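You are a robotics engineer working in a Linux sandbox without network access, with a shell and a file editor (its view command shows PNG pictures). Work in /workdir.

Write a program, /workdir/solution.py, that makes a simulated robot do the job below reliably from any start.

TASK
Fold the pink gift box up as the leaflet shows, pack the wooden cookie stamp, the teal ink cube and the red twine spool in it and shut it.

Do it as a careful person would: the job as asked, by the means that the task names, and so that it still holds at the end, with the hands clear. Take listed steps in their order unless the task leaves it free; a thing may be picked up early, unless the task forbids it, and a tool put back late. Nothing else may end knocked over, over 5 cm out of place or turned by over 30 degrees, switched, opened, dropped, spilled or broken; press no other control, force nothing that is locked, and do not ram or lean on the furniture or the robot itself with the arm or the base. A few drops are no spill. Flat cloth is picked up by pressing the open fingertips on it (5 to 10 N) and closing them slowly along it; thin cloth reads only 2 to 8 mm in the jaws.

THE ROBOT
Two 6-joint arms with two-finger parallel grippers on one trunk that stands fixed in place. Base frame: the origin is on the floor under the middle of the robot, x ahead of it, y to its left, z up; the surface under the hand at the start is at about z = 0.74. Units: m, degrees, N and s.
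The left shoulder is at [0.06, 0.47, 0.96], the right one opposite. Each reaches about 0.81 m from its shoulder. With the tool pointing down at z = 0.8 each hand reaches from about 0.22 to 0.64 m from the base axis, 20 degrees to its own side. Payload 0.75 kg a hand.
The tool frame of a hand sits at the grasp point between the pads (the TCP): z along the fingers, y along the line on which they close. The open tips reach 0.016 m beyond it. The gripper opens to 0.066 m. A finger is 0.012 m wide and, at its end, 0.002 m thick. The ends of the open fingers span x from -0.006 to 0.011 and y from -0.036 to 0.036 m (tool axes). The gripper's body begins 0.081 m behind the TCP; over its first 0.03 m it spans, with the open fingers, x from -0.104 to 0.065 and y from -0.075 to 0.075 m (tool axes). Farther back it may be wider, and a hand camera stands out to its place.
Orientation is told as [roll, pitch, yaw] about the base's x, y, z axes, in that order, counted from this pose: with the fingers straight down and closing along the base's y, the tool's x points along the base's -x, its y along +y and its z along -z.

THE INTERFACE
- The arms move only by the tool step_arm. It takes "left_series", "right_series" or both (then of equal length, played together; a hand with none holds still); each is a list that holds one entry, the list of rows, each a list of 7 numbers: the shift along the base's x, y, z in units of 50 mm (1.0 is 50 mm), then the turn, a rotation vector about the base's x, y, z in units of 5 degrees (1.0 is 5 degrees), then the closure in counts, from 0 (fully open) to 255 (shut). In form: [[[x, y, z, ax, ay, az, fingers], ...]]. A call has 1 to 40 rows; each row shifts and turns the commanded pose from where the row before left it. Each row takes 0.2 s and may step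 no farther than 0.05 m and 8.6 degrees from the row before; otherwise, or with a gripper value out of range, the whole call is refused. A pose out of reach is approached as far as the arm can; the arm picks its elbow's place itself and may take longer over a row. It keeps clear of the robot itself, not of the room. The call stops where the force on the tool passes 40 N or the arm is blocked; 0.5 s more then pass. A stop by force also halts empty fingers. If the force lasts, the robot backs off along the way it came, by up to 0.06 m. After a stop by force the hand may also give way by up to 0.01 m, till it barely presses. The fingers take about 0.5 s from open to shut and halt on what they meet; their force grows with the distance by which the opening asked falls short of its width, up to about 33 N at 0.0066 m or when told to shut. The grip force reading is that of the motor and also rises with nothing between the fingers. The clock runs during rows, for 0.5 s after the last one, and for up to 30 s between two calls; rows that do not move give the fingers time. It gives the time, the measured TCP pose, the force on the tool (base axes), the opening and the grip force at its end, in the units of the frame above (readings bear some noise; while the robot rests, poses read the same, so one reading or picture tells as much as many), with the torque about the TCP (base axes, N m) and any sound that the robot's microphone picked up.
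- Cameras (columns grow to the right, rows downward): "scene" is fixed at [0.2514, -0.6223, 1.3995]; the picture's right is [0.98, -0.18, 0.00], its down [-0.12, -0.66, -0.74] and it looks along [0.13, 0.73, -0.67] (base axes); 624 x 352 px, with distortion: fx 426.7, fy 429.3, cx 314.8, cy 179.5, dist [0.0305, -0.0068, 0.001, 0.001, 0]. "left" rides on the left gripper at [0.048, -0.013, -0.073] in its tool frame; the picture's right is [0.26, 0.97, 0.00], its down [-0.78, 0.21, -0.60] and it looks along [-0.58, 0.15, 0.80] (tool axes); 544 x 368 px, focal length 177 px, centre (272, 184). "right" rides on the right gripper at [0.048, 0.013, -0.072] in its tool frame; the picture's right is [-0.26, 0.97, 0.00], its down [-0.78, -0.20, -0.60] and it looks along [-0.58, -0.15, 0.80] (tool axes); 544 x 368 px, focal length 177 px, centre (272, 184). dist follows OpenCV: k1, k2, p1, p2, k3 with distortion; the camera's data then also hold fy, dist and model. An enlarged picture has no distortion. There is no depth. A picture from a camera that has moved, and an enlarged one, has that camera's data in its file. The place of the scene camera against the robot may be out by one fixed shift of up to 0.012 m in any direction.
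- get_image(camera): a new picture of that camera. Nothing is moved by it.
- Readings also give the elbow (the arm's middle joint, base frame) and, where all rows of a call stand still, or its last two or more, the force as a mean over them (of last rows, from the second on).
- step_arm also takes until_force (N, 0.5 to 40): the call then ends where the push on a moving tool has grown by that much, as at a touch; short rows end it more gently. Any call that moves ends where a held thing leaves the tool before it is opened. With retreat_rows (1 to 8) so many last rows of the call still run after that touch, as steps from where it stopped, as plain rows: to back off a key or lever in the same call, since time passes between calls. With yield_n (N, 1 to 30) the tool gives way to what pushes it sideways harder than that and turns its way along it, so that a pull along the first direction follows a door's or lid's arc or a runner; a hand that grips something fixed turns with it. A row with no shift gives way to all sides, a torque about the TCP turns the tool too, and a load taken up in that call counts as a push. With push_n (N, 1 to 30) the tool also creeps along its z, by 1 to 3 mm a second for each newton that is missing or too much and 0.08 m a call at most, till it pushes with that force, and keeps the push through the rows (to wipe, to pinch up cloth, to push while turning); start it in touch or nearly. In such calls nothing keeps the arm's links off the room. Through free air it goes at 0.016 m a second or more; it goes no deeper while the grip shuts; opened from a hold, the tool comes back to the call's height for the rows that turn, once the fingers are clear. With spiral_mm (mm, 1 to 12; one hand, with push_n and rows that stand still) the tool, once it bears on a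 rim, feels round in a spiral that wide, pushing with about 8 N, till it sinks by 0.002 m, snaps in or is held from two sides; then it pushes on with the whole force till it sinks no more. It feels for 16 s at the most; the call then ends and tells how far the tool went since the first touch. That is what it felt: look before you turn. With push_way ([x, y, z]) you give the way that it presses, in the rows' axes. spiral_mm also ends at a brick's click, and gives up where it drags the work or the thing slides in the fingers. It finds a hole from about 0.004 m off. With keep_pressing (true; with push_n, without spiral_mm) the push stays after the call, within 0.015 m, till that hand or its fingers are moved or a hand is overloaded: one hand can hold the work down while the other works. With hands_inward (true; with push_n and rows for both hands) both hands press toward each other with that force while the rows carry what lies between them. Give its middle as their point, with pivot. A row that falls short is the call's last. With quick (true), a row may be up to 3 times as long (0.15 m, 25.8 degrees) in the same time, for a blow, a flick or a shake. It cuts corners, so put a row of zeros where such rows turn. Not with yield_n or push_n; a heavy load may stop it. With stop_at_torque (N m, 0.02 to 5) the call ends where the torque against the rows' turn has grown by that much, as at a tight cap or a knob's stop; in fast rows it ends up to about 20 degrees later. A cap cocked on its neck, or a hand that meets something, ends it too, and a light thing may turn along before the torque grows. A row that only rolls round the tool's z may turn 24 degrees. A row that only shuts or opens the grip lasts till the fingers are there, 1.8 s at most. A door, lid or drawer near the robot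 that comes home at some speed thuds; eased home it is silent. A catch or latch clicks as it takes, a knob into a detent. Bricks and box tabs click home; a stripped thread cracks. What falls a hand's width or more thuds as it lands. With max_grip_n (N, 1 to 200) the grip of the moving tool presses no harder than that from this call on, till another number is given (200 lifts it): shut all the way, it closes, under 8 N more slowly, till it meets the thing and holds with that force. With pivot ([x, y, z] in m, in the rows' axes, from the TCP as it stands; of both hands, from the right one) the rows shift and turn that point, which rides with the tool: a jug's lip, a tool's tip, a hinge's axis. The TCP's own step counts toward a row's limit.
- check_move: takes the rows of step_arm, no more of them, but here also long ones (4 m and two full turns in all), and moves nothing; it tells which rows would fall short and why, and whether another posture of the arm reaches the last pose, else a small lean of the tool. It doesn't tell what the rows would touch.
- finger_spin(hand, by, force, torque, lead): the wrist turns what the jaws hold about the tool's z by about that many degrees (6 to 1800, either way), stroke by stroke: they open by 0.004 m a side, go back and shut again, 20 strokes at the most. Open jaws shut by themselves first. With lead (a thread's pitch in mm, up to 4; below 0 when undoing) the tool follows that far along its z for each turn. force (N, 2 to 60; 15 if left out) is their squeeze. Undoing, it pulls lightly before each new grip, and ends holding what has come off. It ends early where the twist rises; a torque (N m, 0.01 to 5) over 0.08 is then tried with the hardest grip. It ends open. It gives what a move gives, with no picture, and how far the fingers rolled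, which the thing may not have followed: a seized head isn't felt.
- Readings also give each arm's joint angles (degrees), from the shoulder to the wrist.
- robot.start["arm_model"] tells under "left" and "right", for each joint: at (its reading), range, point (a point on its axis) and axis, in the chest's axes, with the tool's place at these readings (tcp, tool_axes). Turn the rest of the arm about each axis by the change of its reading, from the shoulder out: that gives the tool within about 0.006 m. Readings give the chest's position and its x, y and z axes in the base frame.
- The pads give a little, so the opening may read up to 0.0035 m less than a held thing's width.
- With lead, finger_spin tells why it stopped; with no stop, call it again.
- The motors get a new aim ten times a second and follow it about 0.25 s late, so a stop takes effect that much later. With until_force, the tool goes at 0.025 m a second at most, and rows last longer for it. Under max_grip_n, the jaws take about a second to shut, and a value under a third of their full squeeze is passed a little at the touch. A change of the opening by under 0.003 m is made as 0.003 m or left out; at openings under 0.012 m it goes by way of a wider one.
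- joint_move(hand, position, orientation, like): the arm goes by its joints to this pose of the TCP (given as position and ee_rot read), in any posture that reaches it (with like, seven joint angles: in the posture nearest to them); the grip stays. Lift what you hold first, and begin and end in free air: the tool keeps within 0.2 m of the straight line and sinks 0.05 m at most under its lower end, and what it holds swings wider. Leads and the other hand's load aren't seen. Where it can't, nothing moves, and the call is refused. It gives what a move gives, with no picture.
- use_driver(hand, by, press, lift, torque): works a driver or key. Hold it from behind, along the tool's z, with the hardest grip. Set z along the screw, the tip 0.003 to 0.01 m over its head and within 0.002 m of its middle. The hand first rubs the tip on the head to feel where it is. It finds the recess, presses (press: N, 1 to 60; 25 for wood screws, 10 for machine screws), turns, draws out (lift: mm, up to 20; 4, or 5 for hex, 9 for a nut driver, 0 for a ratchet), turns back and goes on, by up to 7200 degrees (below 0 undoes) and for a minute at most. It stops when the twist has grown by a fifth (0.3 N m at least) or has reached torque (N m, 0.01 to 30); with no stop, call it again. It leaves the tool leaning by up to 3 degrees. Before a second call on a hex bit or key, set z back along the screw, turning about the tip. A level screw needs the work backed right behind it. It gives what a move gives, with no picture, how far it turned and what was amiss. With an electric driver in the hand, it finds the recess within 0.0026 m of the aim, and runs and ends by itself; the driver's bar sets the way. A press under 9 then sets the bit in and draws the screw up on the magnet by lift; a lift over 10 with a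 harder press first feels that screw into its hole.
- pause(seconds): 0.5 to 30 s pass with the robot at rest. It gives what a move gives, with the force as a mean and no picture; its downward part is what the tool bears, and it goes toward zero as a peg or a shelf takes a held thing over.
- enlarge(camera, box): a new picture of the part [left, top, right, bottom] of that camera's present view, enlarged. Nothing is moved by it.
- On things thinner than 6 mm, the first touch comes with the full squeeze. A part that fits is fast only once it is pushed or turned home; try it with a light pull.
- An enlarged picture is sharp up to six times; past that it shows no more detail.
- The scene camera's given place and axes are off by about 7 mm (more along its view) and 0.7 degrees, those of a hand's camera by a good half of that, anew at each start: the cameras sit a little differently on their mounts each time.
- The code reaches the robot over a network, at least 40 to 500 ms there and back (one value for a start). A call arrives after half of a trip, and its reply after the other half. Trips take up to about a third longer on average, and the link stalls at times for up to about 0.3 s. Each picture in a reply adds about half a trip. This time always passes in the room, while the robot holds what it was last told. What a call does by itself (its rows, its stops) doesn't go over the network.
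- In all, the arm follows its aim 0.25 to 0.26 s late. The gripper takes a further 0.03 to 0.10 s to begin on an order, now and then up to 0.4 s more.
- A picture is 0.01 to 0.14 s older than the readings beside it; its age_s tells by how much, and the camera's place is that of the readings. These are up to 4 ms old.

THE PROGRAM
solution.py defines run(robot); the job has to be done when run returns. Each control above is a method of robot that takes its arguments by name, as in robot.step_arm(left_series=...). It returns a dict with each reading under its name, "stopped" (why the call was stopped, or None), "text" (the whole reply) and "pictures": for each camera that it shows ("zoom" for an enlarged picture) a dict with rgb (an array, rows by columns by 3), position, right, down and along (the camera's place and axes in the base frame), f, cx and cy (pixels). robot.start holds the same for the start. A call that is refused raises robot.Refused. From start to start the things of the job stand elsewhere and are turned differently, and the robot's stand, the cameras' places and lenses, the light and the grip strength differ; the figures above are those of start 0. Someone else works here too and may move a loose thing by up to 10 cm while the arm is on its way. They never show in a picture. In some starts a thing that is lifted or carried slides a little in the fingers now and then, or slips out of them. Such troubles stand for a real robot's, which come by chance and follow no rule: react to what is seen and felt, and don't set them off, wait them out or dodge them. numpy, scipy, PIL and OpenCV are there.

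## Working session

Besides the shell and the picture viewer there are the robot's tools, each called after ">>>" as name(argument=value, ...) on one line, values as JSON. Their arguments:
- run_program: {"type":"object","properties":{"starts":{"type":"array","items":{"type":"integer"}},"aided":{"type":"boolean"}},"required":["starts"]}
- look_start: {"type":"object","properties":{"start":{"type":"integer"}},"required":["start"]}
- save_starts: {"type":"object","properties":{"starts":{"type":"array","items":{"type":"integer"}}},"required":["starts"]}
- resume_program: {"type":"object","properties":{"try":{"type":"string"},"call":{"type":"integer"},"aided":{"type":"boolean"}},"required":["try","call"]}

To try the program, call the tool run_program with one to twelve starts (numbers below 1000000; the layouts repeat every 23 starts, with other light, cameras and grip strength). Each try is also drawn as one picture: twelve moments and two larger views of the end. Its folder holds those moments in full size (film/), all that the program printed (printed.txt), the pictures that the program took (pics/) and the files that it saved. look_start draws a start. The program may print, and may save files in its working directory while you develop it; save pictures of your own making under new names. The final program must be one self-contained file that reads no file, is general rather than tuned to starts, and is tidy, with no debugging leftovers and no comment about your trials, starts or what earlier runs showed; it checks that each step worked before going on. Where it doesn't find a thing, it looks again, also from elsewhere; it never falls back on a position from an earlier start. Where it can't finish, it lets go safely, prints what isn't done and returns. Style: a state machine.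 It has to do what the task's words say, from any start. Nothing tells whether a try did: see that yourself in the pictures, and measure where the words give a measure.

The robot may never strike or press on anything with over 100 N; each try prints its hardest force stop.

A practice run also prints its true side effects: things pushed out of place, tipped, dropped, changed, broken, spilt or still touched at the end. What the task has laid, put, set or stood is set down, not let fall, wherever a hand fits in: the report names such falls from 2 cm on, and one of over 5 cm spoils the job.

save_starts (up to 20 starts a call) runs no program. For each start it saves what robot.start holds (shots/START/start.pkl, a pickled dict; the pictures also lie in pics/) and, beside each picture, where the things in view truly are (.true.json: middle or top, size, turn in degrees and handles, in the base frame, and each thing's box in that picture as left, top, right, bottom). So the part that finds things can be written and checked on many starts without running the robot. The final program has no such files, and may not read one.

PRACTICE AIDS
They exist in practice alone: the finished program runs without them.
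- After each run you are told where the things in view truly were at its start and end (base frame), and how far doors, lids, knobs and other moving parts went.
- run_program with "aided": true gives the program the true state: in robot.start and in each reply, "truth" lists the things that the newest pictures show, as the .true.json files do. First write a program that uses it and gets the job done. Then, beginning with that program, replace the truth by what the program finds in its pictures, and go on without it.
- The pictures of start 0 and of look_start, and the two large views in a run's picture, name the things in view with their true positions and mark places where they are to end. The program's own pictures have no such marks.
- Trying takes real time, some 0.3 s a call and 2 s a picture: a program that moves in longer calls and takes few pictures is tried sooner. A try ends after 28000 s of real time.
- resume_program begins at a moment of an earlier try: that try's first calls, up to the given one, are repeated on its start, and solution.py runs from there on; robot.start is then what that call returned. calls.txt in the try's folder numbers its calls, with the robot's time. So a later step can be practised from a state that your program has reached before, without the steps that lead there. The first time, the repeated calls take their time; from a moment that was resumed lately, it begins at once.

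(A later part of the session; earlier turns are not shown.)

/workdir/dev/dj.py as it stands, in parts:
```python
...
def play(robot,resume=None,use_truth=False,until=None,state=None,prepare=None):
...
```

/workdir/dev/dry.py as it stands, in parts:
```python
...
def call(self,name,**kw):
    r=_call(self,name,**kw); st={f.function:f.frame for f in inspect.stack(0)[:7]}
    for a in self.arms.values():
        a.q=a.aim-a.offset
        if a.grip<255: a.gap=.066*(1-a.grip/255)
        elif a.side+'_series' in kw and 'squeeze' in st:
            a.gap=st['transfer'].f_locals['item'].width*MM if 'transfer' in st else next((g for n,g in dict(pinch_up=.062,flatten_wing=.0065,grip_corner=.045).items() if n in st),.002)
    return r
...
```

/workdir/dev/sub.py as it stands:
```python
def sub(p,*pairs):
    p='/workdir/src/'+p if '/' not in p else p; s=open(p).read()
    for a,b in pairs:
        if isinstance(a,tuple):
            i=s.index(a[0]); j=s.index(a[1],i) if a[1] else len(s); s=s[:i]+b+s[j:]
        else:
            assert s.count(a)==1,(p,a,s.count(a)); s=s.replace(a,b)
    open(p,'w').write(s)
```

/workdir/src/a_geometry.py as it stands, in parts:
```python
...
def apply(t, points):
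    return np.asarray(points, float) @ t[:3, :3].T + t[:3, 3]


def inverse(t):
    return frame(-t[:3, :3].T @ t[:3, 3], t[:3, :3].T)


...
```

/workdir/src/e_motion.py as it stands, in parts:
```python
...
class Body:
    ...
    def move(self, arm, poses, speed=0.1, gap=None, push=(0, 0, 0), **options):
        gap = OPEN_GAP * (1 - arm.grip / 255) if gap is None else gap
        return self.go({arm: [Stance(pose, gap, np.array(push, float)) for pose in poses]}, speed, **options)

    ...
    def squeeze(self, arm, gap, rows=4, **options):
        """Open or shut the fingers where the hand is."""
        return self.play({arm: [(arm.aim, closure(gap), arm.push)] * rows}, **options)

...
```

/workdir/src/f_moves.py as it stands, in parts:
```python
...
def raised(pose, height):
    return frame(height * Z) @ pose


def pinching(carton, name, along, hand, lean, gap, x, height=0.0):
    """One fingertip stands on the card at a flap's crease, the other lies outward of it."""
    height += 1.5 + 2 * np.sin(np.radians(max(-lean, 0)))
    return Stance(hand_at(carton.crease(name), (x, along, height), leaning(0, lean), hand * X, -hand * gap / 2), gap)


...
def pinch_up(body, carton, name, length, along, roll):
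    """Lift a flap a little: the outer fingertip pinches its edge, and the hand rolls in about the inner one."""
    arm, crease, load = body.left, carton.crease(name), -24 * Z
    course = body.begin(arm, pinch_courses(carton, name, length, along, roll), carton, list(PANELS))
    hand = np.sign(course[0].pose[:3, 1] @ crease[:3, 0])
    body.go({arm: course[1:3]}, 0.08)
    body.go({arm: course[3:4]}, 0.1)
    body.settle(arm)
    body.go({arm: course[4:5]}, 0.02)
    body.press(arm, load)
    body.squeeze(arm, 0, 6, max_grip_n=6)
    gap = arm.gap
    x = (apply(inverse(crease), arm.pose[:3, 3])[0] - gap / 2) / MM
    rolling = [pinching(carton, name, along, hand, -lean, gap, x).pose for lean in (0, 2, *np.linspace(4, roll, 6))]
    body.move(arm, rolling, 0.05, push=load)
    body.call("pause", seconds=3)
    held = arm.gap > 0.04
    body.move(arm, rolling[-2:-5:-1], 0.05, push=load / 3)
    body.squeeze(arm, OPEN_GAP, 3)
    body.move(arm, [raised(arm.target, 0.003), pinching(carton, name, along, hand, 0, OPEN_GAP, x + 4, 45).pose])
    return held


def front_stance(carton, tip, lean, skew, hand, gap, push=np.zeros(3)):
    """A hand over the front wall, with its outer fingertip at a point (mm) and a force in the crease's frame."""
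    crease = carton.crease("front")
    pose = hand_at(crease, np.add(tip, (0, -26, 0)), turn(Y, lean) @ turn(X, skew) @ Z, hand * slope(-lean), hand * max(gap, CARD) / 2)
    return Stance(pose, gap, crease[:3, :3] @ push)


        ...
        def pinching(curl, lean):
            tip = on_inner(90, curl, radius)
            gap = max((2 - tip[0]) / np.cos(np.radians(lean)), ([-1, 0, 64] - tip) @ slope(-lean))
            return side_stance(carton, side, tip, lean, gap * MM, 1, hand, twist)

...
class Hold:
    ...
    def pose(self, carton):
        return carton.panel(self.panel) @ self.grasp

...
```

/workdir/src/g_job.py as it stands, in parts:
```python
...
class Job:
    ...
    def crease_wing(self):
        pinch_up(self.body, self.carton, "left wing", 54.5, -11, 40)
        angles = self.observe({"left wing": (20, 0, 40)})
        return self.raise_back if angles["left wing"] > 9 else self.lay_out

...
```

```bash
cd /workdir; python3 - <<'E'
import sys; sys.path.insert(0,'dev')
from sub import sub
sub('src/f_moves.py',
(('    gap = arm.gap\n    x = (apply(inverse(crease)','def front_stance'),'''    for leans in ((1, 1, 1), (0, -2, *np.linspace(-4, -roll, 6))):
        x = (apply(inverse(crease), arm.pose[:3, 3])[0] - arm.gap / 2) / MM
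        body.move(arm, [pinching(carton, name, along, hand, lean, arm.gap, x).pose for lean in leans], 0.05, push=load)
    body.call("pause", seconds=3)
    body.squeeze(arm, arm.gap + 0.002, 2)
    body.move(arm, [raised(arm.target, 0.004)], 0.01)
    body.go({arm: [pinching(carton, name, along, hand, 0, OPEN_GAP, x + 4, 45)]}, 0.08)


'''))
sub('src/g_job.py',('angles["left wing"] > 9','angles["left wing"] > 14'))
E
cat src/d_witems.py; cat dev/dry.py
```

```text
class Item(NamedTuple):
    """A thing to pack: its width and that of its top's colour (mm), that hue, and its spot and the hand's lean in the box."""
    name: str
    width: int
    size: int
    hue: tuple
    spot: tuple
    lean: float


ITEMS = (Item("teal ink cube", 34, 34, (0.19, 0.40), (27, 29), 22),
         Item("red twine spool", 38, 28, (0.67, 0.175), (27, -28), 22),
         Item("wooden cookie stamp", 40, 40, (0.385, 0.345), (-20, 0), 4))
ITEM_HEIGHT = 0.019


def top_view(view, place, span):
    """The view's colours in the level plane of a frame, one pixel a millimetre, and where they are known."""
    steps = np.arange(-span, span + 1) * MM
    points = apply(place, np.stack([*np.meshgrid(steps, steps), 0 * np.add.outer(steps, steps)], -1))
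    pixels = view.project(points).astype(np.float32)
    known = cv2.remap(1 - view.blind, pixels, None, cv2.INTER_NEAREST) * (dots(points - view.pose[:3, 3], view.pose[:3, 2]) > 0.02)
    return cv2.remap(view.colour, pixels, None, cv2.INTER_LINEAR) + 0.02, known.astype(np.float32)


def shifted(image, right, down):
    return np.roll(image, (-int(round(down)), -int(round(right))), (0, 1))


def likeness(item, colour, known):
    """For each pixel of a top view, how well the item's top fits there with its sides along the rows and columns."""
    shares, half = colour[..., :2] / colour.sum(-1, keepdims=True), item.size // 2
    if "wooden" not in item.name:
        away = np.linalg.norm(shares - item.hue, axis=-1) / np.linalg.norm(np.subtract(item.hue, 1 / 3))
        tint = (np.clip(2 - 2.5 * away, 0, 1) * np.clip(colour.max(-1) / 0.45, 0, 1) ** 2 * known).astype(np.float32)
        inner, outer = (cv2.boxFilter(tint, -1, (side, side), normalize=False) for side in (item.size + 1, item.size + 9))
        return (inner - 1.5 * (outer - inner)) / (0.8 * item.size ** 2)
    wood = cv2.blur((np.linalg.norm(shares - item.hue, axis=-1) < 0.042) * known, (item.size - 6,) * 2)
    shade = np.log(colour) * known[..., None]
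    trusted = cv2.erode(known, np.ones((7, 7)))
    sides = 1.0
    for right, down in ((1, 0), (0, 1)):
        step = (shifted(shade, 2 * right, 2 * down) - shifted(shade, -2 * right, -2 * down)) * trusted[..., None]
        step = cv2.blur(step, (1 + (item.size - 6) * down, 1 + (item.size - 6) * right))
        step = 1.3 - 0.195 / (np.linalg.norm(step, axis=-1) + 0.15)
        sides = sides * shifted(step, half * right, half * down) * shifted(step, -half * right, -half * down)
    light, sectors = shade.mean(-1), []
    for angle in np.radians(np.arange(0, 360, 22.5)):
        inside, ring, outside = (shifted(light, r * np.cos(angle), r * np.sin(angle)) for r in (12.5, 15.5, 18.5))
        sectors.append(np.clip((np.minimum(inside, outside) - ring) / 0.04, -0.5, 1))
    return wood ** 2 * (0.6 * np.sqrt(sides) + 0.6 * np.maximum(np.mean(sectors, 0), 0))


def spot_item(view, item, centre, span):
    """How well, and at which place, an item is best seen within a span (mm) about a point at the height of its top."""
    def best(centre, span, yaws):
        options = []
        for yaw in yaws:
            place, border = frame(centre, turn(Z, yaw)), item.size // 2 + 6
            fit = likeness(item, *top_view(view, place, span + border))[border:-border, border:-border]
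            row, column = np.unravel_index(cv2.GaussianBlur(fit, (0, 0), 1).argmax(), fit.shape)
            options.append((fit[row, column], place @ frame([(column - span) * MM, (row - span) * MM, 0])))
        return max(options, key=lambda option: option[0])

    place = best(centre, span, range(0, 90, 15))[1]
    return best(place[:3, 3], 6, range(0, 90, 3))


def bare_table(view, spot):
    """Whether the view shows nothing but the table top around a spot."""
    colour, known = top_view(view, lying(*spot, 0), 42)
    tint = np.abs(colour[..., 0] - colour[..., 2]) / colour.sum(-1)
    return ((tint < 0.085) * known).mean() > 0.97
"""Dry run of the Job against a kinematic stand-in: dry.py <layouts...>; with no layout, runs solution.py."""
import sys,inspect; sys.path.insert(0,'/workdir/dev')
import dv,dj
from dj import *
os.chdir('/workdir/tmp'); LAY=pickle.load(open('/workdir/dev/layouts.pkl','rb'))
class Fake:
    class Refused(Exception): pass
    rows=0
    def __init__(s,k): s.start=pickle.load(open('/workdir/shots/%d/start.pkl'%k,'rb')); s.T=LAY[k]
    def __getattr__(s,name):
        def f(**kw):
            for k in('left_series','right_series'):
                if k in kw:
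                    r=np.array(kw[k][0]); assert len(r)<=40
                    a,b=np.linalg.norm(r[:,:3],axis=1).max(),np.linalg.norm(r[:,3:6],axis=1).max()*5
                    if a>1 or b>8.6: print('!! ROW TOO LONG',a,b)
                    s.rows+=len(r)
            s.rows+=3+5*kw.get('seconds',0); c=kw.get('camera','scene')
            return {'t':s.rows/5,'text':'','stopped':None,'pictures':{c:s.start['pictures'][c]},**({'heard':'click click'} if 'roll_side' in [f.function for f in inspect.stack(0)[:12]] else {})}
        return f
_call=Body.call
def call(self,name,**kw):
    r=_call(self,name,**kw); st={f.function:f.frame for f in inspect.stack(0)[:7]}
    for a in self.arms.values():
        a.q=a.aim-a.offset
        if a.grip<255: a.gap=.066*(1-a.grip/255)
        elif a.side+'_series' in kw and 'squeeze' in st:
            a.gap=st['transfer'].f_locals['item'].width*MM if 'transfer' in st else next((g for n,g in dict(pinch_up=.062,flatten_wing=.0065,grip_corner=.045).items() if n in st),.002)
    return r
Body.call=call
def stub(F):
    b=F.T['pink gift box']; P=np.array([*b['centre'][:2],np.radians(b['yaw']+90)])
    dv.track=lambda v,c,d:(1,c); dv.sweep=lambda v,c,*a:Carton(P); dv.agreement=lambda *a:(1,99); dv.refine=lambda v,c,*a:c
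    dv.lock_on=lambda v,c:type('R',(),dict(view=v))(); dv.calibrate=lambda a,f,p:(P,.1)
    t=F.T['teal ink cube']; tray=inverse(lying(*t['centre'][:2],np.radians(t['yaw'])))
    dv.bare_table=lambda v,s:(np.abs(apply(tray,[*s,0])[:2])-[.05,.125]).max()>.045
    def spot(s,view,item,centre,span):
        fn=[f.function for f in inspect.stack(0)[:4]]; t=F.T.get(item.name) or F.T['teal ink cube']
        if 'seek' in fn: s.places[item]=frame([*t['centre'][:2],.763],turn(Z,t['yaw']))
        elif 'reach_item' in fn: s.places[item]=inspect.stack(0)[1].frame.f_locals['before']
        else: s.places[item]=s.carton.base
        return True
    DevJob.spot=spot
if len(sys.argv)>1:
    for k in map(int,sys.argv[1:]):
        F=Fake(k); stub(F); print('== layout',k); play(F)
else:
    import runpy; F=Fake(16); stub(F); runpy.run_path('/workdir/solution.py')['run'](F)
```

```bash
cd /workdir; cat > solution.py <<'E'
import sys; sys.path.insert(0,'/workdir/dev')
from dj import *
def run(robot): play(robot)
E
cp solution.py dev/stub.py; time python3 dev/dry.py 5 2>&1 | grep -v "^     " | tr '\n' ' ' | cut -c1-1500
```

```text
== layout 5 [0 0s] find_box [6 5s] calibrate [54 97s] find_items [58 104s] lay_out [70 124s] lay_out [70 124s] crease_wing [87 154s] raise_back [111 212s] crease_front [140 256s] crease_front [157 280s] erect_front [179 320s] set_front [195 355s] fold_back_ear [210 396s] fold_front_ear [218 422s] curl_side [230 449s] square_walls [249 486s] roll_side [274 537s] fold_back_ear [306 597s] fold_front_ear [314 621s] curl_side [326 650s] square_walls [329 653s] roll_side [350 692s] fetch_item [367 720s] stow_item [384 748s] fetch_item [401 777s] stow_item [418 807s] fetch_item [435 834s] stow_item [452 867s] crease_tuck [485 917s] fold_right_wing [499 943s] fold_left_wing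 [512 965s] shut_lid [535 1010s] check_lid The box is packed and shut. [539 1018s] end, real 41s 
real	0m41.946s
user	0m41.434s
sys	0m0.209s
```

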